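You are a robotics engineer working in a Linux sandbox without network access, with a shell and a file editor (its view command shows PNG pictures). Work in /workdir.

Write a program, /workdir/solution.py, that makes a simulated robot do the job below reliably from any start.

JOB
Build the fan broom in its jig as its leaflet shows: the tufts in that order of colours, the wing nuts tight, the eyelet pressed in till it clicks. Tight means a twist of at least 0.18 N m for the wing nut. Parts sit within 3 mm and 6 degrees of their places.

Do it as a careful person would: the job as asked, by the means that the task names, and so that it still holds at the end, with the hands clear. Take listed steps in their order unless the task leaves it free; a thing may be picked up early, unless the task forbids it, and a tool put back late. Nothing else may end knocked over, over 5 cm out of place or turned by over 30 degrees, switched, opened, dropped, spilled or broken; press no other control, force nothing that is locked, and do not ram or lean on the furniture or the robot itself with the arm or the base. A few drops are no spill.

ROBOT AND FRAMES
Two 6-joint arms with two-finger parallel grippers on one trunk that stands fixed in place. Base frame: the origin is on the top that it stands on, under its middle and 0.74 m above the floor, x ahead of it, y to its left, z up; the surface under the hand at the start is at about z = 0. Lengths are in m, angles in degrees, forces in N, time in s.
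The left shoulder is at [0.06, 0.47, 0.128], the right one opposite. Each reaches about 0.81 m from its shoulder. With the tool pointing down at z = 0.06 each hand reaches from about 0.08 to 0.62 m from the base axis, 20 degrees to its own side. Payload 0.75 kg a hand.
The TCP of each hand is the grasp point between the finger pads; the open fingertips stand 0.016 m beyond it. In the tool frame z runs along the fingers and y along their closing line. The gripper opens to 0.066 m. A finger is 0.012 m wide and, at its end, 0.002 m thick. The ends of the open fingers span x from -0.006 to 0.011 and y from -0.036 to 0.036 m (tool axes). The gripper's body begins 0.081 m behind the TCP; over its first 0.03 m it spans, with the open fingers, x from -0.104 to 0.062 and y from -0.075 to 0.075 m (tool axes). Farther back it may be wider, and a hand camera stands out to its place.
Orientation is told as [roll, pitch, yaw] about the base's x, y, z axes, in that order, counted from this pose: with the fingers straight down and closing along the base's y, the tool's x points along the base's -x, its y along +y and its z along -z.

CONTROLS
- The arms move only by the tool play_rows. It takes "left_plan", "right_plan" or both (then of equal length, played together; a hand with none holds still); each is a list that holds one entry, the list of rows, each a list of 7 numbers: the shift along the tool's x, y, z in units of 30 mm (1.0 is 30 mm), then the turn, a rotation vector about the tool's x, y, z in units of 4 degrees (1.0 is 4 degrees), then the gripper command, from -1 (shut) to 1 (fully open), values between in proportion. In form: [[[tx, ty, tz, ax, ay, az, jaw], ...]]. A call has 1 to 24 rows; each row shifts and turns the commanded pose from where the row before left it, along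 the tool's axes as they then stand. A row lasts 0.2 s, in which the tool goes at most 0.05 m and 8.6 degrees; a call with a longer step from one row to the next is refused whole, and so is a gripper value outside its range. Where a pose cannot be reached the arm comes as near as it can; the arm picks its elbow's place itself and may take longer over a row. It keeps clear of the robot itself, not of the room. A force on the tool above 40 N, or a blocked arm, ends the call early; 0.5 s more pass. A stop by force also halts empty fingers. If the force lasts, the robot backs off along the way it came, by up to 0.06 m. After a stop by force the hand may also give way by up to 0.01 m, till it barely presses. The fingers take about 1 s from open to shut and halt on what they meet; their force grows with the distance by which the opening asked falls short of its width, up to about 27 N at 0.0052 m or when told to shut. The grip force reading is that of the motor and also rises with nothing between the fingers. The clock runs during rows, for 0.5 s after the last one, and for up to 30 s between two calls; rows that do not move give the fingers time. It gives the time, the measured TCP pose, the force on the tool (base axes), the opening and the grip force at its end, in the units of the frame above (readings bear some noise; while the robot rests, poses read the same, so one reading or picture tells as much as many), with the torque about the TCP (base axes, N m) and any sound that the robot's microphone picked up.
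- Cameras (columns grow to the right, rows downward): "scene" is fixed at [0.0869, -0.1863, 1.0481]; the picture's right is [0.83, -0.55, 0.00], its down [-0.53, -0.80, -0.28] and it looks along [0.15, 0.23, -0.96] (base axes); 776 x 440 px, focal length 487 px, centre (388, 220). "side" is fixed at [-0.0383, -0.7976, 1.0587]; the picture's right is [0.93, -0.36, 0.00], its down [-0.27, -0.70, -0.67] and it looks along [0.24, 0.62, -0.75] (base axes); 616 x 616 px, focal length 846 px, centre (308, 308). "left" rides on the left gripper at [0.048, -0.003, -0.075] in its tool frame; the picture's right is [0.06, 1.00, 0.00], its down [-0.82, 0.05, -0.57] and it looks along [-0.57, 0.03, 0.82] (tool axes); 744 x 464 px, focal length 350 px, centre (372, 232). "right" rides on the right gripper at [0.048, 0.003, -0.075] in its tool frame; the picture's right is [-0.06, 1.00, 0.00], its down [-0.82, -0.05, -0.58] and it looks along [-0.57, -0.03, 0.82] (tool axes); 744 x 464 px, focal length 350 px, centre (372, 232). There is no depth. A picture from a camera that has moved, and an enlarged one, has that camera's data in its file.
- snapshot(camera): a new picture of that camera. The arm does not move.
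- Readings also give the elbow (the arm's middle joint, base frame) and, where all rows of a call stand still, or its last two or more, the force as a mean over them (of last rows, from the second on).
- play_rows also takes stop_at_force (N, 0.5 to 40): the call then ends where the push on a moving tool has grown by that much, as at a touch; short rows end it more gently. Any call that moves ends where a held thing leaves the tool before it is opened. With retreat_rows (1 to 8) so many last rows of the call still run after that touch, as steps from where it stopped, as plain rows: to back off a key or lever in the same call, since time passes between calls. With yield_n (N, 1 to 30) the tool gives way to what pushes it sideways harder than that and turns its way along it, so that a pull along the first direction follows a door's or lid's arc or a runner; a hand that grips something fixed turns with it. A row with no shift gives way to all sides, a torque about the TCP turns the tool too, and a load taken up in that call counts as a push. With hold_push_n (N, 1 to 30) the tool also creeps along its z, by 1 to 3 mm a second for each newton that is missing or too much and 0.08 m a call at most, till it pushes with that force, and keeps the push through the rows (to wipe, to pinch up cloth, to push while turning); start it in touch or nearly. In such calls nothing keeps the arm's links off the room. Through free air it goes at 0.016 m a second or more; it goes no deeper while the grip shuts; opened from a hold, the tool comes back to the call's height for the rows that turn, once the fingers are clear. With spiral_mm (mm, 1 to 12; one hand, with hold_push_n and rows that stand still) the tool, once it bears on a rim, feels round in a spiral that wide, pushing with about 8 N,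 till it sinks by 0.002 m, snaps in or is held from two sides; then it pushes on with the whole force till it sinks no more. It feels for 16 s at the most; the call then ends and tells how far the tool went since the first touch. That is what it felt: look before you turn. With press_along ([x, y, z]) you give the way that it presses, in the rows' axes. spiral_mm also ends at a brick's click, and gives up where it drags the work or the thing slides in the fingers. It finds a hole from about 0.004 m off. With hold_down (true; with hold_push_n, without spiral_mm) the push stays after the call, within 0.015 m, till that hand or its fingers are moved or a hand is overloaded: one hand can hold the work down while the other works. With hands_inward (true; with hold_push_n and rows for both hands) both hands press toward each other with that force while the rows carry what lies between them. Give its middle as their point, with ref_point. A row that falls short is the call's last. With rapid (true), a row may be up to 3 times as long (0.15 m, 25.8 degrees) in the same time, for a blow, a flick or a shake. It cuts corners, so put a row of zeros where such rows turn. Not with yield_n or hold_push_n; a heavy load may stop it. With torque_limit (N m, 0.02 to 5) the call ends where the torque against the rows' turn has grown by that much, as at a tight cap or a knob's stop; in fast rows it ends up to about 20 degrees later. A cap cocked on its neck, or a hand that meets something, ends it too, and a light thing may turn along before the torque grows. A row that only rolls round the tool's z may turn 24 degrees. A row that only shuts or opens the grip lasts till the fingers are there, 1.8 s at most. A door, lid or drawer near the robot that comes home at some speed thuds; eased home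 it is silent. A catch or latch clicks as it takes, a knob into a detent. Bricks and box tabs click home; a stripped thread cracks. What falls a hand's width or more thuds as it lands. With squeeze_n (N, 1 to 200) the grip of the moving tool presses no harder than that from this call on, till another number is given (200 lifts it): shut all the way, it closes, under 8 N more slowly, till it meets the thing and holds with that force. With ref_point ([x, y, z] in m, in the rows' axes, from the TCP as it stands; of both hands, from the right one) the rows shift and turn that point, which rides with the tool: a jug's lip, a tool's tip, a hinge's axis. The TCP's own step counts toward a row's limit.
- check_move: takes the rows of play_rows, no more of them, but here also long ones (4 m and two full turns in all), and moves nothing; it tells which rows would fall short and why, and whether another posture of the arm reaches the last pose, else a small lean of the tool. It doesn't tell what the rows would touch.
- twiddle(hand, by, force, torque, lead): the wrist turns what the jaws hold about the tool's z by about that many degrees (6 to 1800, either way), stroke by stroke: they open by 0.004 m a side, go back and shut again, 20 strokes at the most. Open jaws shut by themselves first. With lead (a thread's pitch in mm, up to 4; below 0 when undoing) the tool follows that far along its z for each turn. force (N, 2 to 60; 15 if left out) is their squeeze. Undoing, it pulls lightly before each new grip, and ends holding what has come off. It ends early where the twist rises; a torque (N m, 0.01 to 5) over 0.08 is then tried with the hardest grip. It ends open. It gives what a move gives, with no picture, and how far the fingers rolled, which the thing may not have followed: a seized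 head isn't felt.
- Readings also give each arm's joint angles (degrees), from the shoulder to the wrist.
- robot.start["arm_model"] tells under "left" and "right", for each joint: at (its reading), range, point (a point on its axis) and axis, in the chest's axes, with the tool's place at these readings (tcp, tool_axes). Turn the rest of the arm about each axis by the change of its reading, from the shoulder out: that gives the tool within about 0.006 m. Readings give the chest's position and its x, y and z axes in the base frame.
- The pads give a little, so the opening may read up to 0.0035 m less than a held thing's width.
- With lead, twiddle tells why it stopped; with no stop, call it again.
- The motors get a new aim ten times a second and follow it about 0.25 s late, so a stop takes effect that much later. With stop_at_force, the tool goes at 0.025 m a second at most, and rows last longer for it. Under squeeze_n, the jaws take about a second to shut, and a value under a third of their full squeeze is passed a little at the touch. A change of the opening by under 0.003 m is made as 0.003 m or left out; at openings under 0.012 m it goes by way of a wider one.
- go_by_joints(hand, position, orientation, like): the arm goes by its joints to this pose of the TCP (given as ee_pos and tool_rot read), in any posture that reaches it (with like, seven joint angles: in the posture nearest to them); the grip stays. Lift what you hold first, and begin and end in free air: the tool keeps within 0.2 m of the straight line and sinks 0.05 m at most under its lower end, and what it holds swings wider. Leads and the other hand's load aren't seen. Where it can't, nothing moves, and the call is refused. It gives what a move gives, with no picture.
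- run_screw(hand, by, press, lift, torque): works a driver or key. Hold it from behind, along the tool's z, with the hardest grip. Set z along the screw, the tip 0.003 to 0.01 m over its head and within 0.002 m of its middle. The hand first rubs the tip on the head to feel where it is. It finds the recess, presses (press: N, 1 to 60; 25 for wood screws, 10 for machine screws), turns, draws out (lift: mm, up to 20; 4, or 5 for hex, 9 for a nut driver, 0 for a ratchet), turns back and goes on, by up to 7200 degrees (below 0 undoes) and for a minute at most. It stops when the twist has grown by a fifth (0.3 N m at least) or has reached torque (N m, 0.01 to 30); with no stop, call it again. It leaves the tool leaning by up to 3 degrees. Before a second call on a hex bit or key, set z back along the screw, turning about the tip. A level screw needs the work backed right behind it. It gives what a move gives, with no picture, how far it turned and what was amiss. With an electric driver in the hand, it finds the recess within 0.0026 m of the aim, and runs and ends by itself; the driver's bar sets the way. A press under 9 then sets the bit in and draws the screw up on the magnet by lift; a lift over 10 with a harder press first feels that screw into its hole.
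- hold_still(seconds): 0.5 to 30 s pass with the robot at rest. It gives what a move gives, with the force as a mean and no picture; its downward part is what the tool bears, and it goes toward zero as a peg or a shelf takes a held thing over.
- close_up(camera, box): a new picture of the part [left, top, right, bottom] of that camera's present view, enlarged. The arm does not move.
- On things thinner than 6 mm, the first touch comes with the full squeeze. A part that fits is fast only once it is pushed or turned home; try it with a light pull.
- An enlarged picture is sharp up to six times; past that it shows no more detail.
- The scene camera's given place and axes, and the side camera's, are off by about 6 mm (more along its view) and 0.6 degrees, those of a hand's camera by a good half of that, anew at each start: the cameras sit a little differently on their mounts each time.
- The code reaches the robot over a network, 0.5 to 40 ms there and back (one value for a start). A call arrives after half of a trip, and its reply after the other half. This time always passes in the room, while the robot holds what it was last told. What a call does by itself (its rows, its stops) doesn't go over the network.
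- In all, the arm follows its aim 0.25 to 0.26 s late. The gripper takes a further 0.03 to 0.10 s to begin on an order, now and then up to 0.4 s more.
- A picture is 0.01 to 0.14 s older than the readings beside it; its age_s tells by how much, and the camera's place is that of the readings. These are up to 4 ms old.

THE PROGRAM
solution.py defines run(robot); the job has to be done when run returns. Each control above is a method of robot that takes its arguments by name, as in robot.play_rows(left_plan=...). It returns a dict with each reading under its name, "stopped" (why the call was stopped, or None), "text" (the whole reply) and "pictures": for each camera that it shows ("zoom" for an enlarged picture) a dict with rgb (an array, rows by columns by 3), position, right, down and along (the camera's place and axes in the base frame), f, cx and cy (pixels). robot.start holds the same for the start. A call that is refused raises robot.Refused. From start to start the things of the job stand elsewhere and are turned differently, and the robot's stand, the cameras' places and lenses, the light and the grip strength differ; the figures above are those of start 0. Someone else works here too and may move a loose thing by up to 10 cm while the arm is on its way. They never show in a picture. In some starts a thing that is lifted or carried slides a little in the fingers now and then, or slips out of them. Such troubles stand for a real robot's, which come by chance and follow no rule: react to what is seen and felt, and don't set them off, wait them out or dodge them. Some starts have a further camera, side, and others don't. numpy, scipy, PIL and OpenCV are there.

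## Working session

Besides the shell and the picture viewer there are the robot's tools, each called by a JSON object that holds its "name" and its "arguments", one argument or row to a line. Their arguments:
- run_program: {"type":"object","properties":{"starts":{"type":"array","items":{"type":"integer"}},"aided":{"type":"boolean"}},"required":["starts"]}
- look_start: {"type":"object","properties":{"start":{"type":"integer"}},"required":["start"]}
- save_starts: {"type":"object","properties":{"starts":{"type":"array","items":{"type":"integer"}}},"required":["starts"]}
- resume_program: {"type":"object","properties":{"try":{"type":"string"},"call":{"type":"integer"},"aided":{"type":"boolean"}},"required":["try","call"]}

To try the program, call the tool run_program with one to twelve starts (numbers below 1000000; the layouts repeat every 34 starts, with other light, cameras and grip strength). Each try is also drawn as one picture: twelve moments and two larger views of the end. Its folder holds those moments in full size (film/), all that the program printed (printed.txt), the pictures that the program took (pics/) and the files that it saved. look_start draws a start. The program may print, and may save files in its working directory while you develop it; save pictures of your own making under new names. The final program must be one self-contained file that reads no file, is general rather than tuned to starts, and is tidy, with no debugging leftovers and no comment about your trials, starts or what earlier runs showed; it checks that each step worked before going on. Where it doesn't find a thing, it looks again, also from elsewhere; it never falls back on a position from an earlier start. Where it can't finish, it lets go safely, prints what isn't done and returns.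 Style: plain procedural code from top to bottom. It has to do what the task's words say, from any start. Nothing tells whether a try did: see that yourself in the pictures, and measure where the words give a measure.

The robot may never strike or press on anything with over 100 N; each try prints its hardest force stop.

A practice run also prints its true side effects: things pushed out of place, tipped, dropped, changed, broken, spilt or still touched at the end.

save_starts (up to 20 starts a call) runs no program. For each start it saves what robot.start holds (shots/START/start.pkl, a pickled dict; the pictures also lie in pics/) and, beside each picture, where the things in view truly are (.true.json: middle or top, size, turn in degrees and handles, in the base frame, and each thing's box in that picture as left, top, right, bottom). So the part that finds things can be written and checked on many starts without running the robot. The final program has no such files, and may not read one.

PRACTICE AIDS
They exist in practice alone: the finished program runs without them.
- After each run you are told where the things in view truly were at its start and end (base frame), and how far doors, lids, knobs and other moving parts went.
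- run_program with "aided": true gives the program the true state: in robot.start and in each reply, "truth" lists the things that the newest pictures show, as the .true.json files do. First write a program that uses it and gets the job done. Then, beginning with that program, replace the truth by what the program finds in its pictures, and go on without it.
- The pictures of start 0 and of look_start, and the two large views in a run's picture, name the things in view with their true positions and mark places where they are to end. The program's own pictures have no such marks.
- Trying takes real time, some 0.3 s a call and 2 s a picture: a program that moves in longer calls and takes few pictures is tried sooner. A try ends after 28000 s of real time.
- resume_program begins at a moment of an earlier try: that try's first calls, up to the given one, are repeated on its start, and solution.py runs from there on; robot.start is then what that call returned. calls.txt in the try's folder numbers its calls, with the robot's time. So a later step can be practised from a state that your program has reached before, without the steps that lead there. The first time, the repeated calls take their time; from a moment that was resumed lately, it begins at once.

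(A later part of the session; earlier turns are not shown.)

```bash
cd /workdir; wc -l src/*.py dev/hook.py; cat src/a_base.py src/b_models.py
```

```text
    83 src/a_base.py
   116 src/b_models.py
   207 src/c_vision.py
   355 src/d_arm.py
   224 src/e_calib.py
   356 src/f_search.py
   187 src/g_plan.py
   428 src/h_handle.py
   259 src/i_finish.py
   152 dev/hook.py
  2367 total
"""Builds the fan broom in its jig. Lengths are in mm, angles in degrees, poses are 4 x 4 matrices."""
import itertools

import cv2
import numpy as np
from numpy.linalg import inv, norm
from scipy.optimize import least_squares
from scipy.spatial import ConvexHull
from scipy.spatial.transform import Rotation

HANDS = ('left', 'right')
ARM = {hand: {} for hand in HANDS}
CAMERA = {}
ROOM = {}
PARTS = []


class Trouble(Exception):
    """A step that did not work."""


# ---------------------------------------------------------------- geometry

def shift(x=0., y=0., z=0.):
    pose = np.eye(4)
    pose[:3, 3] = x, y, z
    return pose


def turn(axis, angle):
    i, j = {'x': (1, 2), 'y': (2, 0), 'z': (0, 1)}[axis]
    pose = np.eye(4)
    pose[i, i] = pose[j, j] = np.cos(np.radians(angle))
    pose[j, i] = np.sin(np.radians(angle))
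    pose[i, j] = -pose[j, i]
    return pose


def twist(vector):
    """The pose for three shifts and a rotation vector."""
    pose = shift(*vector[:3])
    pose[:3, :3] = cv2.Rodrigues(np.radians(np.array(vector[3:], float)))[0]
    return pose


def untwist(pose):
    return np.r_[pose[:3, 3], Rotation.from_matrix(pose[:3, :3]).as_rotvec(degrees=True)]


def apply(pose, points):
    return np.asarray(points, float) @ pose[:3, :3].T + pose[:3, 3]


def flat(x, y, yaw, z=0.):
    return shift(x, y, z) @ turn('z', yaw)


def heading(pose):
    return np.degrees(np.arctan2(pose[1, 0], pose[0, 0]))


def lean(pose):
    return np.degrees(np.arccos(min(1., abs(pose[2, 2]))))


def wrap(angle, period=360.):
    return (angle + period / 2) % period - period / 2


def apart(first, second):
    return norm(first[:2, 3] - second[:2, 3])


def polar(radius, angle):
    """A point of the fan; the angle counts from its middle line."""
    return radius * np.sin(np.radians(angle)), radius * np.cos(np.radians(angle))


def pointing(yaw, pitch=0., roll=0.):
    """The tool pointing down; a positive pitch leans it away from its camera."""
    return turn('z', yaw) @ turn('y', pitch) @ turn('x', roll) @ turn('y', 180)


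# ---------------------------------------------------------------- shapes of the things

TABLE, WOOD, BROWN, RED, YELLOW, GREEN, BLUE, STRAW, STEEL, HUB, HOLE, DULL, UNSURE = range(13)
TINTS = np.array([(0, 0, 0), (.17, .36, 0), (.38, .25, 0), (.68, .06, 0), (.07, .72, 0), (-.34, .66, 0), (-.35, -.47, 0),
                  (.11, .19, 0), (0, -.03, 0), (0, -.03, 0), (.38, .25, 0), (.2, .2, 0), (0, 0, 0)])
PLATE = [(35, -110), (125.4, 59.8), (164, 169.3), (65, 242.2)]
PLATE += [(-x, y) for x, y in PLATE[::-1]]
STUDS = [polar(112, 47.7), (0, 83), polar(112, -47.7)]
STUD_TOP, CLAMP_TOP, FAN_TOP, HANDLE_TOP = 55., 42.7, 33.7, 30.
EYE_HOLE = (0, -85)
SLOT_PITCH, SLOT_END = 12, 94.3
WING = [(5, 1), (8, 1), (16, 8), (18, 16), (15, 20.15), (8.9, 18.1), (5, 9.1)]


def prism(outline, bottom, top):
    return np.array([(x, y, z) for z in (bottom, top) for x, y in outline], float)


def circle(radius, middle=(0, 0), corners=16):
    return np.array([polar(radius, angle) for angle in np.arange(corners) * 360 / corners]) + middle


def block(x0, x1, y0, y1, bottom, top):
    return prism([(x0, y0), (x1, y0), (x1, y1), (x0, y1)], bottom, top)


def lathed(profile, middle=(0, 0), corners=16):
    """A round body from (radius, height) pairs."""
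    return np.array([(x, y, z) for radius, z in profile for x, y in circle(radius, middle, corners)])


def arc(inner, outer, half, bottom, top, pieces):
    angles = np.linspace(-half, half, pieces + 1)
    return [prism([polar(inner, a), polar(outer, a), polar(outer, b), polar(inner, b)], bottom, top)
            for a, b in zip(angles, angles[1:])]


def ring(inner, outer, bottom, top, chamfer):
    """A ring with chamfered rims, in convex pieces."""
    section = [point for r, s in ((inner, 1), (outer, -1)) for z, t in ((bottom, 1), (top, -1))
               for point in ((r + s * chamfer, z), (r, z + t * chamfer))]
    return [np.array([(*polar(r, angle + side), z) for r, z in section for side in (0, 15)]) for angle in range(0, 360, 15)]


def make_model(solids, spacing, backdrop=TABLE, rough=0.):
    """Faces and evenly spaced edge points of a list of convex (corners, material) solids with so rough a surface."""
    planes, points, tangents, owners = [], [], [], []
    for corners, material in solids:
        hull = ConvexHull(corners)
        planes.append(hull.equations[np.unique(hull.equations.round(3) + 0., axis=0, return_index=True)[1]])
        for face, neighbours in enumerate(hull.neighbors if material != UNSURE else []):
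            for k, other in enumerate(neighbours):
                if other > face and hull.equations[face, :3] @ hull.equations[other, :3] < .9999:
                    start, end = corners[np.delete(hull.simplices[face], k)]
                    count = max(1, round(norm(end - start) / spacing))
                    points += [start + (end - start) * (i + .5) / count for i in range(count)]
                    tangents += [(end - start) / norm(end - start)] * count
                    owners += [material] * count
    return dict(planes=np.vstack(planes).astype(np.float32), firsts=np.cumsum([0] + [len(p) for p in planes[:-1]]),
                materials=np.array([material for _, material in solids]), points=np.array(points),
                tangents=np.array(tangents), owners=np.array(owners), corners=np.vstack([corners for corners, _ in solids]),
                backdrop=backdrop, rough=rough)


def slot_wall(slot, side, radius):
    return apply(turn('z', -slot * SLOT_PITCH), [8.5 * side, np.sqrt(radius ** 2 - 8.5 ** 2), 0])[:2]


def stud_solid(foot, middle=(0, 0), corners=12):
    return lathed([(2.95, foot), (2.95, STUD_TOP - 1.5), (2, STUD_TOP)], middle, corners)


def jig_solids():
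    stock = arc(73, SLOT_END, 54.2, 12, 33.5, 12) + arc(93.5, 130.1, 54.2, 12, 20, 12)
    stock += [block(-13, 13, -70, 76, 12, HANDLE_TOP), block(-15, 15, -100, -70, 12, HANDLE_TOP)]
    stock += [prism([slot_wall(k, 1, 93.5), slot_wall(k, 1, 129.4), slot_wall(k + 1, -1, 129.4),
                     slot_wall(k + 1, -1, 93.5)], 12, 32) for k in range(-3, 3)]
    wood = [prism(PLATE, 0, 12), block(-14.8, 14.8, -110, -100.5, 12, 23.5)] + arc(200.5, 215.6, 43.1, 12, 20.4, 10)
    pins = []
    for side in (-1, 1):
        stock.append(prism([slot_wall(3 * side, side, 93.5), slot_wall(3 * side, side, 129.3), polar(130.1, 45 * side),
                            polar(130.1, 54.2 * side), polar(93.5, 54.2 * side)], 12, 33.5))
        wood += [block(14 * side, 27.8 * side, y - 12.3, y + 12.3, 12, 23.5) for y in (22.1, -47.9)]
        pins += [prism(circle(4.4, (x * side, y), 12), 12, top) for x, y, top in ((70.1, 19.8, 13), (102.7, 88.9, 24))]
    beside = [block(121, 129, -205, -35, 0, 12), block(113, 137, -205, -35, 0, 3), block(20, 60, -195, -155, 0, 22)]
    studs, hole = [stud_solid(FAN_TOP, stud) for stud in STUDS], [prism(circle(6.5, EYE_HOLE, 24), 13, HANDLE_TOP + .02)]
    groups = (stock, BROWN), (studs, STEEL), (hole, HOLE), (wood, WOOD), (pins, HUB), (beside, UNSURE)
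    return [(solid, material) for group, material in groups for solid in group]


def tuft_solids(colour):
    """A tuft along y, from its butt at the origin."""
    along_y = turn('x', -90)
    straw = np.vstack([lathed([(6.5, 75)], corners=8), lathed([(1, 170)], corners=8) * (19, 7, 1)])
    return [(apply(along_y, lathed([(6.8, 2.3), (6.8, 59.7)])), colour),
            (apply(along_y, lathed([(5.2, 0), (5.6, 75)])), DULL), (apply(along_y, straw), UNSURE)]


def clamp_solids():
    holes = [prism(circle(3.75, stud), -.02, 9.02) for stud in STUDS]
    return [(s, RED) for s in arc(73, 129, 54, 0, 9, 24)] + [(s, DULL) for s in holes]


def washer_solids():
    return [(s, STEEL) for s in ring(3.5, 11, 0, 2.6, .5)]


def nut_solids():
    wing = np.array([(x, y, z) for x, z in WING for y in (-1.75, 1.75)])
    return [(wing, STEEL), (wing * (-1, 1, 1), STEEL)] + [(s, HUB) for s in ring(3.35, 7, 0, 9.1, .5)]


def eyelet_solids():
    shank = [lathed([(5.1, 0), (6.4, 2.1), (6.4, 12)], corners=24)]
    return [(s, STEEL) for s in ring(4, 11.5, 12, 21, .5)] + [(s, HUB) for s in shank]
```

```bash
cd /workdir; cat src/g_plan.py
```

```text
# ---------------------------------------------------------------- choosing holds and resting places

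DETOUR = 4.


def make_hold(pose, point, width, spare, cost, seats):
    """A way to hold a part: the tool's pose on it, and the point that the fingers press on."""
    return dict(pose=pose, pinch=apply(inv(pose), point), width=width, opening=min(FULL_OPEN, width + 2 * spare),
                cost=cost, seats=seats, touches=False)


def grip(point, depth, width, spare, yaw, pitch, roll=0, cost=0., seats=True):
    """A hold with the fingertips so deep beyond the point."""
    pose = shift(*point) @ pointing(yaw, pitch, roll) @ shift(-TIP[0], 0, depth - TIP[2])
    return make_hold(pose, point, width, spare, cost + (roll / 12) ** 2, seats)


def low_grip(pose, point, across, floor, width, spare, pitch, roll=0, cost=0., seats=True):
    """A hold across a flat part that lies in this pose, with the lower corner of the fingertips on or near the floor."""
    pinch, slope, side = apply(pose, point), np.radians(abs(pitch)), 1 if pitch >= 0 else -1
    lowest = pinch[2] - abs((pose @ across)[2, 0]) * width / 2 - 5.5
    height = min(3.5, pinch[2] - floor + .4)
    beside = (min(10, height / np.tan(slope + .01)) - height / np.tan(1.29 - slope)) / 2
    touches = lowest < floor + 4
    level = floor + .4 + (width / 2 + spare + 2) * abs(np.sin(np.radians(roll))) if touches else lowest
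    corner = flat(*pinch[:2], heading(pose @ across) + 90, level) @ shift(side * beside) @ turn('x', roll)
    on_part = inv(pose) @ corner @ pointing(0, pitch) @ shift(5 * side - TIP[0], 0, -TIP[2])
    return dict(make_hold(on_part, point, width, spare, cost + (roll / 8) ** 2, seats), touches=touches)


HOLDS = {
    'tuft': [grip((0, along, 0), depth, 13.8, spare, yaw, pitch, roll, cost + 1.5 * (yaw > 0), along > 40)
             for along, depth, spare, cost in ((48, 3.5, 5.5, 0), (54, 2.5, 2.5, 4), (12, 2.5, 2.5, 6), (70, 2.5, 2.5, 12))
             for yaw in (90, -90) for pitch in range(-30, 31, 10) for roll in (-16, -8, 0, 8, 16)],
    'clamp': [grip((*polar(101, angle), 4.5), 2.5, 56, 5, yaw - angle, pitch, cost=abs(angle) / 4)
              for angle in (0, -20, 20) for yaw in (0, 180) for pitch in range(-18, 19, 6)],
    'washer': [grip((0, 0, 1.3), 3, 22, 6, 90, pitch, cost=.3 * (pitch < 0)) for pitch in range(-24, 41, 8)]
    + [low_grip(np.eye(4), (0, 0, 1.3), np.eye(4), 0, 22, spare, pitch, cost=12 - spare)
       for spare in (6, 2.5) for pitch in range(-16, 33, 8)],
    'nut': [grip((0, 0, 5), 2.5, 14, 7, 0, pitch) for pitch in range(-25, 26, 5)],
    'eyelet': [grip((0, 0, 17), 3, 23, spare, 90, pitch, cost=6 - spare, seats=abs(pitch) < 45)
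               for spare in (6, 2.5) for pitch in [*range(-40, 41, 8), *range(50, 311, 10)]]}
TIPPING = {'nut': 20, 'eyelet': 10}


def holds_of(part, pose):
    """The holds on a part in this pose. A nut can also be taken by both wing tips or, as it lies, by one wing from its top."""
    if part['kind'] != 'nut':
        return HOLDS[part['kind']]
    floor, ways = floor_of(part, pose), list(itertools.product((0, 180), range(-50, 51, 5)))
    tips = [low_grip(pose, (0, 0, 16), turn('y', flip), floor, 36, spare, pitch, 0, 7 - spare, False)
            for flip, pitch in ways for spare in (7, 3)]
    wings = [low_grip(pose, (13.35 * side, 0, 16.9), turn('y', 18.5 * side + flip), floor, 10.5, 3, pitch, roll, 3, False)
             for flip, pitch in ways for side in (1, -1) for roll in (0, -12, 12) if lean(pose) > 45]
    return HOLDS['nut'] + tips + [hold for hold in wings if hold['pose'][2, 2] < -.15]


def obstacles(other_than, give=0.):
    """The jig and all the parts but one; the fingers may push those aside by so much."""
    return ROOM['fittings'] + [solid + (0, 0, 0, give) for solid in hulls(part for part in PARTS if part is not other_than)]


def seated_hulls(parts):
    """The room that these parts will take up in the jig."""
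    return hulls(dict(part, pose=ROOM['jig'] @ part['seat']) for part in parts)


def effort(hand, pose, opening, solids):
    """How awkward it is to work at this pose of the tool, and to come and go; infinite where it cannot be done."""
    joints = []
    for stop in (pose, shift(z=HOVER) @ pose, stand_off(pose)):
        joints.append(joints_for(hand, stop))
        if joints[-1] is None:
            return np.inf
    points = np.vstack([BODY, finger_points(opening)])
    heights = apply(pose, points[:, :3])[:, 2] - points[:, 3]
    far = min(heights[:len(BODY)].min(), clearance(hand, joints[0], ROOM['tall'], points))
    if heights.min() < .1 or far < 6:
        return np.inf
    room = distance(solids, apply(pose, points[:, :3])) - 1.2 * points[:, 3]
    near = room.min()
    if near < -2 or room[points[:, 2] > TIP[2] - 1].min() < .3:
        return np.inf
    if (np.minimum(joints - JOINT_LOW, JOINT_HIGH - joints)[:, [0, 3, 4, 5]] < 3).any() or max(q[2] for q in joints) > 158:
        return np.inf
    stretch = max(0, 60 - min(q[2] for q in joints)) / 14
    tightness = 3 / (max(near, 0) + .5) + 10 * max(-near, 0) + 20 / far
    misses = sum(who == hand and norm(untwist(inv(pose) @ missed)) < 12 for who, missed in ROOM['misses'])
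    return (lean(pose) / 20) ** 2 + stretch ** 2 + tightness + (max(abs(q[5]) for q in joints) / 160) ** 8 + 6 * misses


def easiest(grasps, poses, solids, bound=np.inf):
    """The cheapest of some (cost, hand, hold) at one of some (cost, pose) of the part, as (cost, hand, hold, pose)."""
    best = (bound, None, None, None)
    for cost, hand, hold, *_ in grasps:
        for extra, pose in poses:
            down = -pose[2, :3] @ hold['pose'][:3, 2]
            if down > .5 and cost + extra + 16 * (1 - down) < best[0]:
                total = cost + extra + effort(hand, pose @ hold['pose'], hold['opening'], solids)
                if total < best[0] and is_allowed(hand, joints_for(hand, pose @ hold['pose'])):
                    best = total, hand, hold, pose
    return best


def usable(holds, poses, solids):
    """Each hand and hold that can be used at one of these poses of the part, as (cost, hand, hold, pose), easiest first."""
    found = [easiest([(hold['cost'], hand, hold)], [(0, pose) for pose in poses], solids) for hand in HANDS for hold in holds]
    return sorted((grasp for grasp in found if grasp[1]), key=lambda grasp: grasp[0])


def footprint(part, pose):
    """Points low and at the straw's height over all of the table that the part covers in this pose."""
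    cells = np.argwhere(paint(part['pieces'], shift(*-pose[:3, 3]) @ pose, 180, 6))[:, ::-1]
    return prism((cells - 30) * 6. + pose[:2, 3], 5, 27)


def is_in_the_way(part):
    """Whether the parts that go in before this one would overhang it or hem it in."""
    before = seated_hulls(itertools.takewhile(lambda other: other is not part, PARTS))
    if part['pose'] is None or not before or distance(before, middle_of(part)[None])[0] > 150:
        return False
    now, later = ([grasp[0] for grasp in usable(holds_of(part, part['pose']), alike(part, part['pose']), solids)] + [99]
                  for solids in (obstacles(part), obstacles(part) + before))
    return later[0] > now[0] + 1.5 or distance(before, footprint(part, part['pose'])).min() < 10


def resting_places(part, hands, near, solids):
    """Poses in which the part can be put down on the table, free of all else and handy for these hands."""
    cells, solids = table_cells(), solids + ROOM['tall']
    room = distance(solids, cells)
    reach = np.array([norm(cells[:, :2] - shoulder(hand)[:2], axis=1) for hand in hands])
    cost = (np.maximum(reach - 470, 0) + np.maximum(280 - reach, 0)).sum(0) / 30 + norm(cells - near, axis=1) / 200
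    cost = np.where((room > 30) & (cells[:, 0] > 40), cost + 250 / np.maximum(room, 1), np.inf)
    spots = 0
    while cost.min() < np.inf and spots < 12:
        spot = cells[cost.argmin()]
        poses = [flat(*spot[:2], yaw) @ rest for rest, span in RESTS[part['kind']][:2] for yaw in range(0, span, 20)]
        poses = [pose for pose in poses if distance(solids, footprint(part, pose)).min() > 10]
        cost[norm(cells - spot, axis=1) < (45 if poses else 5)] = np.inf
        spots += bool(poses)
        yield from poses


def releases(part, rest):
    """The (cost, pose) in which the part can be let go so that it comes to this rest."""
    most = TIPPING.get(part['kind'], 0) * (lean(rest) < 1)
    return [((tip / 8) ** 2, shift(z=7 * np.sin(np.radians(abs(tip)))) @ pose @ turn('x', tip))
            for tip in sorted(range(-most, most + 1, 5), key=abs) for pose in alike(part, rest)]


def onward_cost(part, rest, gives, solids, bound):
    """What it costs to go on from a rest: to the seat, or else by a hold from the part's top, which can set it upright."""
    poses = [(0, pose) for pose in alike(part, rest)]
    cost = easiest(gives[:40], poses, solids, bound)[0]
    holds = [hold for hold in holds_of(part, rest) if hold['pose'][2, 2] < -.55] if cost > 40 else []
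    return easiest([(40 + hold['cost'], hand, hold) for hand in HANDS for hold in holds], poses, solids, cost)[0]


def plan(part, seats, aside=False):
    """The next move of a part, straight to a seat or to a rest from which that is easier; None if there is none.

    Gives the hand, the hold, the part's pose as that hold counts it, the pose to bring it to, and whether that is a seat.
    """
    solids, holds = obstacles(part), holds_of(part, part['pose'])
    takes = next(filter(None, (usable(holds, alike(part, part['pose']), obstacles(part, give)) for give in (0, 1.5, 3))), None)
    gives = usable([hold for hold in holds if hold['seats']], seats, solids)
    if not gives:
        raise Trouble(f'the seat of the {part["kind"]} is blocked or out of reach')
    if not takes:
        return None
    best = min(((take[0] + give[0] - take[2]['cost'], *take[1:], give[3], True) for take in takes for give in gives
                if take[1] == give[1] and take[2] is give[2] and not aside), key=lambda move: move[0], default=(np.inf,))
    least = DETOUR + takes[0][0] + gives[0][0]
    later = solids + seated_hulls(PARTS)
    for rest in resting_places(part, {takes[0][1], gives[0][1]}, middle_of(part), later) if best[0] > least + 2 else ():
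        bound = best[0] - DETOUR - takes[0][0]
        onward = onward_cost(part, rest, gives, later, bound)
        if onward >= bound:
            continue
        cost, hand, hold, release = easiest(takes, releases(part, rest), solids, best[0] - DETOUR - onward)
        if hand:
            start = next(take[3] for take in takes if take[1] == hand and take[2] is hold)
            best = DETOUR + onward + cost, hand, hold, start, release, False
    ROOM['plan cost'] = best[0]
    return best[1:] or None
```

```bash
cd /workdir; cat src/h_handle.py
```

```text
# ---------------------------------------------------------------- picking up and putting down

# How high over its seat a part begins to go in, and how high it is let go.
SEATING = {'tuft': (13., .5), 'clamp': (21.3, 1.5), 'washer': (12.3, 5.5), 'nut': (4., -1.), 'eyelet': (10.5, 0.)}
# How far the plate and the clamp can move against the stock.
PLAY = np.array([1.5, 2, 1, 1.2, 1, .6])
# Where to aim, try by try, outward and sideways from the shoulder. A soft arm that presses down slides outward.
AIMS = ((-.2, 0), (-1.1, 0), (.8, 0), (-.2, 1), (-.2, -1), (-2, 0), (-1.1, 1.3), (-1.1, -1.3))


def name(part):
    return {BLUE: 'blue ', YELLOW: 'yellow ', RED: 'red ', GREEN: 'green ', None: ''}[part['colour']] + part['kind']


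def offset(part, pose, other):
    """How far the part's middle lies off between two of its poses, and how far it is turned."""
    return norm(middle_of(part, pose) - middle_of(part, other)), norm(untwist(inv(pose) @ other)[3:])


def close_look(hand, part, pose, margin):
    return take_close(hand, apply(pose, part['model']['points']), margin)


def clear_look(hand, part, margin):
    """A close look at a loose part, without what may stand between it and the camera."""
    pic = close_look(hand, part, part['pose'], margin)
    sight = np.vstack([apply(part['pose'], part['model']['points']), pic['pose'][:3, 3]])
    bodies = [apply(ROOM['jig'], corners) for corners, _ in jig_solids()]
    return without(pic, [body for body in bodies if (beyond(faces(body), sight).min(0) < -4).all()], 1.5)


def forget(part, reason):
    """Note that the part is not where it was thought to be."""
    part.update(last=middle_of(part), pose=None, done=False)
    rebuild_jig()
    raise Trouble(f'the {name(part)} {reason}')


def find_again(hand, part):
    """Look for the part about where it should lie."""
    pic, middle = clear_look(hand, part, 22), middle_of(part)
    if part['kind'] in METAL:
        score, _, pose = recognise(pic, middle, 16, [part])
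        unmoved, share = fit_part(pic, part, part['pose'], 2.5, 3)
        pose = unmoved if share > max(.7, score - .25) else pose if score > .9 else None
    else:
        pose = fit_coloured(pic, part, part['pose'])
    if pose is None:
        ROOM['mistakes'].append((part['kind'], middle))
        forget(part, 'was not where it had been seen')
    part['pose'] = min(alike(part, levelled(part, pose)), key=lambda same: offset(part, same, part['pose'])[1])


def pick(hand, part, hold):
    """Take hold of the part and lift it; tells whether it lay as planned."""
    arm, planned = ARM[hand], part['pose']
    take_turn(hand)
    arm['jaw'] = FULL_OPEN
    travel(hand, stand_off(planned @ hold['pose']))
    find_again(hand, part)
    moved = max(offset(part, planned, part['pose']))
    before, now = (effort(hand, pose @ hold['pose'], hold['opening'], obstacles(part)) for pose in (planned, part['pose']))
    if moved > 14 or (moved > 3 and now > before + 3):
        return False
    arm['jaw'] = min(FULL_OPEN, hold['opening'] + 14)
    go(hand, shift(z=HOVER) @ part['pose'] @ hold['pose'], 20, 1.5)
    pic = clear_look(hand, part, 8)
    pose, share = fit_part(pic, part, part['pose'], 2)
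    if len(outline(part['model'], pic, part['pose'])[0]) < 30:
        pose = part['pose']
    elif share < .4:
        forget(part, 'was gone when the hand came down')
    if not close_on(hand, pose @ hold['pose'], hold):
        back_off(hand, hold['opening'])
        raise Trouble(f'the fingers missed the {name(part)}')
    held = inv(tool(hand)) @ pose
    arm.update(part=part, hold=hold)
    note_held(hand, shift(y=-apply(held @ hold['pose'], hold['pinch'])[1]) @ held)
    slide(hand, shift(z=20) @ tool(hand), 7)
    check_hold(hand)
    return True


def close_on(hand, goal, hold):
    """Bring the fingers round a part and shut them; tells whether they hold it."""
    jaws(hand, hold['opening'])
    poised = shift(z=2.5 * hold['touches']) @ goal
    slide(hand, shift(z=3) @ poised, 5)
    settle(hand, poised, .8, 3)
    if hold['touches']:
        touch_down(hand, goal)
    relax(hand)
    if apply(tool(hand), TIP)[2] > apply(goal, TIP)[2] + 4.5:
        return False
    jaws(hand, 0)
    return hold['width'] - 5 < ARM[hand]['width'] < hold['width'] + 3


def note_held(hand, held):
    corners = apply(held, np.vstack(ARM[hand]['part']['pieces'])[::2])
    ARM[hand].update(held=held, load=np.c_[corners, np.zeros(len(corners))])


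def is_holding(hand):
    return ARM[hand]['part'] is not None and ARM[hand]['width'] > ARM[hand]['hold']['width'] - 6


def look_in_hand(hand):
    """See how the part sits in the fingers, for it may have slid; tells whether it was made out."""
    arm, part = ARM[hand], ARM[hand]['part']
    if not is_holding(hand):
        raise Trouble(f'the {name(part)} slipped out of the fingers')
    pic = close_look(hand, part, tool(hand) @ arm['held'], 10)
    pose = track(pic, part, pic['tool'] @ arm['held'], pic['tool'] @ shift(*arm['hold']['pinch']))
    if pose is not None:
        note_held(hand, inv(pic['tool']) @ pose)
    return pose is not None


def check_hold(hand):
    """Make sure that the part sits in the fingers about as it should."""
    arm = ARM[hand]
    if not look_in_hand(hand) or lean(arm['hold']['pose'] @ arm['held']) > 22:
        raise Trouble(f'the {name(arm["part"])} sits askew in the fingers')


def track(pic, part, known, pinch):
    """The pose of a held part, which can only have slid and turned about the pinch, or None."""
    reaches = np.array((3, 1.5, .7, 0) if part['kind'] in METAL else (9, 6, 3, 0)) * pic['f'] / 100
    expected, best = max(len(outline(part['model'], pic, known)[0]), 25), (.33, None)
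    rolls = (0, -13, 13) if part['kind'] == 'nut' else (0,)
    for x, z, angle, rolled in itertools.product((0, -5, 5), (0, 4), (0, -15, 15, -35, 35, -55, 55), rolls):
        guess = pinch @ shift(x, 0, z) @ turn('y', angle) @ inv(pinch) @ known @ turn('z', rolled)
        pose, share, count = fit_model(part['model'], pic, guess, (3, .5, 1.5, 1.5, 6, 2), reaches, pinch)[:3]
        best = max(best, (min(share, count / expected) - .12 * bool(x or z or angle), pose), key=lambda fit: fit[0])
        if best[0] > .62:
            break
    return best[1]


def back_off(hand, opening):
    """Let go, lift the fingers clear and draw the hand back."""
    jaws(hand, opening)
    ARM[hand].update(load=np.zeros((0, 4)), part=None)
    pose = tool(hand)
    up, back = straight(hand, pose, shift(z=HOVER) @ pose, 10), joints_for(hand, stand_off(pose))
    path = up + [back] if up and back is not None else straight(hand, pose, pose @ shift(z=-45), 10) or raised(hand, pose)
    if path:
        glide(hand, path)
    jaws(hand, FULL_OPEN)


def put_down(hand, release):
    """Set the held part down on the table in this pose."""
    arm, part = ARM[hand], ARM[hand]['part']
    travel(hand, shift(z=15) @ release @ inv(arm['held']))
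    check_hold(hand)
    goal = shift(z=-.5) @ release @ inv(arm['held'])
    slide(hand, shift(z=4) @ goal, 4)
    slide(hand, goal, 2)
    part['pose'] = tool(hand) @ arm['held']
    back_off(hand, arm['hold']['opening'])
    find_again(hand, part)


def put_aside(hand):
    """Put what the hand holds back where it lay on the table, or else at the handiest free place."""
    arm, part = ARM[hand], ARM[hand]['part']
    solids = obstacles(part)
    rests = [(0, part['pose'])] if floor_of(part, part['pose']) == 0 else []
    rests += [(8, rest) for rest in resting_places(part, [hand], tool(hand)[:3, 3], solids + seated_hulls(PARTS))]
    poses = [(detour + cost + rise, shift(z=rise) @ release) for rise in (0, 3, 6, 12) for detour, rest in rests
             for cost, release in releases(part, rest)]
    for held in (arm['held'], inv(arm['hold']['pose'])):
        release = easiest([(0, hand, dict(arm['hold'], pose=inv(held)))], poses, solids)[3]
        if release is not None:
            travel(hand, shift(z=15) @ release @ inv(held))
            slide(hand, release @ inv(held), 3)
            break
    part['pose'] = tool(hand) @ arm['held']
    back_off(hand, arm['hold']['opening'])


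def recover():
    """After a trouble, put down what a hand still holds, or note where it fell."""
    for hand in HANDS:
        arm, part = ARM[hand], ARM[hand]['part']
        if part is not None:
            jaws(hand, 0)
            if is_holding(hand):
                put_aside(hand)
            else:
                part.update(last=middle_of(part, tool(hand) @ arm['held']), pose=None)
                arm.update(load=np.zeros((0, 4)), part=None)


# ---------------------------------------------------------------- fitting the parts into the jig

def look_at_seat(hand, seat, guess):
    """The stock's pose as the hand's camera has it, about this seat; the stock has some play in its jig."""
    pic, part = take(hand), ARM[hand]['part']
    for piece in part['pieces'] if part else ():
        hide(pic, pic['tool'] @ ARM[hand]['held'], piece, 5)
    doubt, middle = np.r_[3, 3, 2, .5, .5, .5, PLAY / 2], shift(*seat[:3, 3])
    fits = (fit_model(ROOM['model'], pic, guess, doubt, reaches, guess @ middle, play=ROOM['play'])
            for reaches in ((4, 3, 3), (8, 4, 3), (14, 8, 4, 3)))
    pose, share, _, _, found = max(fits, key=lambda fit: fit[1] - .02 * norm((fit[0] @ middle - guess @ middle)[:3, 3]))
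    if share < .4:
        return guess
    ROOM['play'] = np.clip(found, -PLAY, PLAY)
    return pose


def find_mark(hand, jig):
    """How far the stud or the hole that the held part is meant for lies off its place."""
    part = ARM[hand]['part']
    if part['kind'] == 'eyelet':
        top, model = HANDLE_TOP, make_model([(prism(circle(6.5, corners=32), HANDLE_TOP - .02, HANDLE_TOP), HOLE)], .5, BROWN)
    else:
        top, model = STUD_TOP, make_model([(stud_solid(STUD_TOP - 8, corners=24), STEEL)], .5, DULL)
    place = jig @ shift(*(STUDS[1] if part['kind'] == 'clamp' else part['seat'][:2, 3]))
    pic = take_close(hand, apply(place, model['points']), 8)
    score, pose = next(match_outline(pic, model, [place], apply(place, (0, 0, top)), 3.5, 12, .15), (0, None))
    return shift(*(inv(place) @ pose)[:2, 3]) if score > .45 else np.eye(4)


def look_past(hand, seat):
    """Hold the part beside and over its seat, so that the camera sees that; gives the stock's pose and the seat in it."""
    arm, part = ARM[hand], ARM[hand]['part']
    above = ROOM['jig'] @ shift(0, 30 * (part['kind'] == 'clamp'), SEATING[part['kind']][0]) @ seat @ inv(arm['held'])
    back = -np.r_[above[:2, 0], 0] * (part['kind'] != 'tuft')
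    poses = [shift(*(back * way + (0, 0, height))) @ above for way, height in ((24, 17), (14, 24), (0, 36), (0, 17))]
    pivot = flat(*poses[2][:2, 3], bearing(hand, above[:3, 3]), poses[2][2, 3])
    poses += [pivot @ turn('y', -leaning) @ inv(pivot) @ poses[2] for leaning in range(2, 15, 2)]
    travel(hand, within_reach(hand, poses))
    check_hold(hand)
    jig = look_at_seat(hand, seat, ROOM['jig'])
    return jig, seat if part['kind'] == 'tuft' else find_mark(hand, jig) @ seat


def held_off(hand, pose, q=None):
    """How far the held part's foot is from where it would be in this pose, and how far it is turned from it."""
    arm = ARM[hand]
    now, foot = forward(hand, (arm['q'] if q is None else q) + arm['offsets']) @ arm['held'], (0, MIDDLE[arm['part']['kind']][1], 0)
    return np.r_[apply(now, foot) - apply(pose, foot), wrap(heading(now) - heading(pose))]


def sink(hand, goal, drop):
    """Let the held part down by so much, towards a pose.

    Friction spoils every turning back, so shoulder and elbow only go on as they went; waist and wrist make up for the miss.
    """
    arm, steering = ARM[hand], np.eye(6)[[0, 4, 5]]
    end = inverse(hand, shift(z=-drop) @ tool(hand)) - arm['offsets']
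    miss, *others = (held_off(hand, goal, q)[[0, 1, 3]] for q in (end, *(end + steering)))
    step = end - arm['q'] - .7 * np.clip(miss @ inv(others - miss), (-.6, -1.2, -3), (.6, 1.2, 3)) @ steering
    sent = inverse(hand, arm['sent'])
    lead = np.clip((sent - arm['q']) * np.sign(step), FRICTION, 3 * FRICTION) * np.clip(step / FINE, -1, 1)
    sent[[0, 5]] = (arm['q'] + lead)[[0, 5]]
    play(hand, [forward(hand, sent + step)])


def lower(hand, goal):
    """Lower the held part step by step, till it has come to this pose or sticks."""
    lag, left = 0, held_off(hand, goal)[2]
    while left > .8 and lag < 6:
        drop = np.clip(left, 1.5, 2.5)
        sink(hand, goal, drop)
        before, left = left, held_off(hand, goal)[2]
        lag = max(0, lag + drop - (before - left))


def try_seat(hand, seat, aim):
    """One try at getting the held part into its seat; gives the stock's pose and the seat in it, or None.

    A tuft is let down short of its slot's end, or of the clamp if that is on already, and then pushed in.
    """
    arm, part = ARM[hand], ARM[hand]['part']
    entry, release = SEATING[part['kind']]
    jig, seat = look_past(hand, seat)
    short = seat @ shift(y=41 if seated('clamp') else 4) if part['kind'] == 'tuft' else seat
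    aimed = shift(*apply(turn('z', bearing(hand, tool(hand)[:3, 3])), (*aim, 0)))

    def straight_by(height):
        return shift(z=height) @ tool(hand)

    slide(hand, within_reach(hand, (shift(z=entry + height) @ jig @ short @ inv(arm['held']) for height in (21, 16, 11, 7))), 8)
    slide(hand, straight_by(-5), 2.5)
    lower(hand, aimed @ shift(z=entry + 6) @ jig @ short)
    check_hold(hand)
    lower(hand, aimed @ shift(z=entry - 5) @ jig @ short)
    doubtful = not look_in_hand(hand) and part['kind'] == 'washer'
    height = held_off(hand, jig @ short)[2]
    if doubtful or height > entry - 2.3 or lean(tool(hand) @ arm['held']) > 12:
        slide(hand, straight_by(entry + 7 - height), 4)
        return None
    if release < entry - 6:
        lower(hand, straight_by(release - height) @ arm['held'])
    if part['kind'] == 'tuft':
        slide(hand, shift(z=release) @ jig @ seat @ shift(y=-3) @ inv(arm['held']), 2)
    return jig, seat


def insert(hand, planned):
    """Bring the held part to its seat, in about the planned pose, and let go there; tells whether it sits."""
    arm, part = ARM[hand], ARM[hand]['part']
    seat = shift(z=-SEATING[part['kind']][1]) @ inv(ROOM['jig']) @ planned
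    jig, seat = next(filter(None, (try_seat(hand, seat, aim) for aim in AIMS)), (None, None))
    if jig is None:
        raise Trouble(f'the {name(part)} would not go in')
    part.update(last=middle_of(part, jig @ seat), pose=None)
    back_off(hand, min(arm['hold']['opening'], arm['hold']['width'] + 11))
    return check_seat(part, seat, jig, itertools.chain([hand], views_of(part['last'], 130, (60, -60), 2)))


def binding_off(pic, part, seat):
    """How far the outer end of a tuft's binding lies off its place, along the slot of this seat."""
    along, angle = np.meshgrid(np.arange(41, 80, .5), np.radians(np.arange(-40, 41, 10)))
    pixels = project(pic, np.stack([6.8 * np.sin(angle), along, 6.8 * np.cos(angle)], -1), seat)[0]
    bound = (likeness(sample(pic['rgb'], np.clip(pixels, -9, 9999)), part['colour'], .2) > .4).mean(0) > .3
    return along[0, np.cumsum(bound - .5).argmax()] - 59.7 if in_view(pic, pixels).mean() > .8 else np.inf


def find_in_seat(pic, part, seat):
    """The pose of a part that is in this seat or close to it, or None. A nut may be turned any way, and screwed down."""
    if part['kind'] in METAL:
        is_nut = part['kind'] == 'nut'
        seat, yaws = seat @ shift(z=-2.7 * is_nut), range(0, 180, 10 if is_nut else 180)
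        matches = match_outline(pic, part['model'], [seat @ turn('z', yaw) for yaw in yaws], middle_of(part, seat), 6, 28, .45)
        guesses = [max(matches, key=lambda match: match[0], default=(0, seat))[1]]
        guesses += [seat @ flat(0, 0, heading(inv(seat) @ guesses[0]) + yaw, z) for yaw in yaws[::2] for z in (-3, 3) if is_nut]
        pose, share = max((fit_part(pic, part, guess, 1.5, 2 - is_nut) for guess in guesses), key=lambda fit: fit[1])
        return pose if share > .35 + .05 * is_nut else None
    if part['kind'] == 'tuft' and seated('clamp'):
        return seat if -4 < binding_off(pic, part, seat) < 19 else None
    return fit_coloured(pic, part, seat, height=.7)


def sits(part, pose, seat):
    """Whether the part, seen in this pose, is in the seat. A metal part is on its stud or in its hole, or else well off."""
    miss = middle_of(part, pose) - middle_of(part, seat)
    if part['kind'] in METAL:
        return norm(miss[:2]) < 4 and miss[2] < 4 and lean(pose) < 7
    return norm(miss) < 2.2 and offset(part, pose, seat)[1] < 4


def check_seat(part, seat, jig, views):
    """See whether the part sits in its seat, from these views till it is seen there, and if so make it a part of the jig."""
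    for hand in views:
        jig = look_at_seat(hand, seat, jig)
        pose = find_in_seat(close_look(hand, part, jig @ seat, 12 if part['kind'] in METAL else 15), part, jig @ seat)
        if pose is not None:
            part.update(pose=ROOM['jig'] @ inv(jig) @ pose, done=sits(part, pose, jig @ seat))
        if part['done']:
            break
    rebuild_jig()
    return part['done']


def claim_seat(part, point):
    """A lost part may have dropped into a free seat at this point; then that seat becomes its own."""
    for other in PARTS:
        place = middle_of(other, ROOM['jig'] @ other['seat'])
        if name(other) == name(part) and not other['done'] and norm((place - point)[:2]) < 18:
            if check_seat(part, other['seat'], ROOM['jig'], views_of(place, 130, (0, 60, -60), 3)):
                part['seat'], other['seat'] = other['seat'], part['seat']
            return


def inspect(part):
    """Look from two sides at a part that lies so near other things that it may have fallen onto them."""
    middle, reach = middle_of(part), 35 if part['kind'] in METAL else 130
    if distance(obstacles(part), np.array([(*middle[:2], 6)]))[0] < reach:
        around = middle + prism(circle(reach * .8, corners=4), 0, 35)
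        pics = [take_close(hand, around, 5) for hand in views_of(np.r_[middle[:2], 20], 170, (75, -75, 0), 2)]
        pose = fit_fallen(pics, part) if pics else None
        part['pose'] = part['pose'] if pose is None else levelled(part, pose)


def find_lost(part):
    """Look for a part in the seat where it was last seen, if it was at one, then around there and everywhere."""
    if part['last'] is not None:
        claim_seat(part, part['last'])
    if part['pose'] is None:
        if not search([part], part['last']):
            raise Trouble(f'the {name(part)} was not found')
        inspect(part)
        claim_seat(part, middle_of(part))


def rebuild_jig():
    """The jig's model with the parts that sit in it."""
    solids = jig_solids()
    for part in (part for part in PARTS if part['done']):
        if part['kind'] == 'clamp':
            solids += [(apply(part['seat'], corners), material) for corners, material in part['solids']]
        else:
            solids += [(apply(inv(ROOM['jig']) @ part['pose'], piece), UNSURE) for piece in part['pieces']]
    ROOM['model'] = make_model(solids, 3)


def bring(part, aside=False):
    """One move of a part, to its seat or to a better place on the table; tells whether that was all that is needed."""
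    if part['pose'] is None:
        find_lost(part)
    if part['done']:
        return True
    release = shift(z=SEATING[part['kind']][1]) @ ROOM['jig'] @ part['seat']
    seats = [release @ turn('z', angle) for angle in range(0, 360, 15 if part['kind'] in METAL else 360)]
    move = plan(part, seats, aside)
    if move is None:
        ROOM['mistakes'].append((part['kind'], middle_of(part)))
        forget(part, 'lies where no hand can take it')
    hand, hold, part['pose'], goal, seating = move
    working_at = part['pose']
    try:
        if not pick(hand, part, hold):
            return False
        working_at = goal
        if seating:
            return insert(hand, goal)
        put_down(hand, goal)
        return aside
    except Trouble:
        ROOM['misses'].append((hand, working_at @ hold['pose']))
        raise
```

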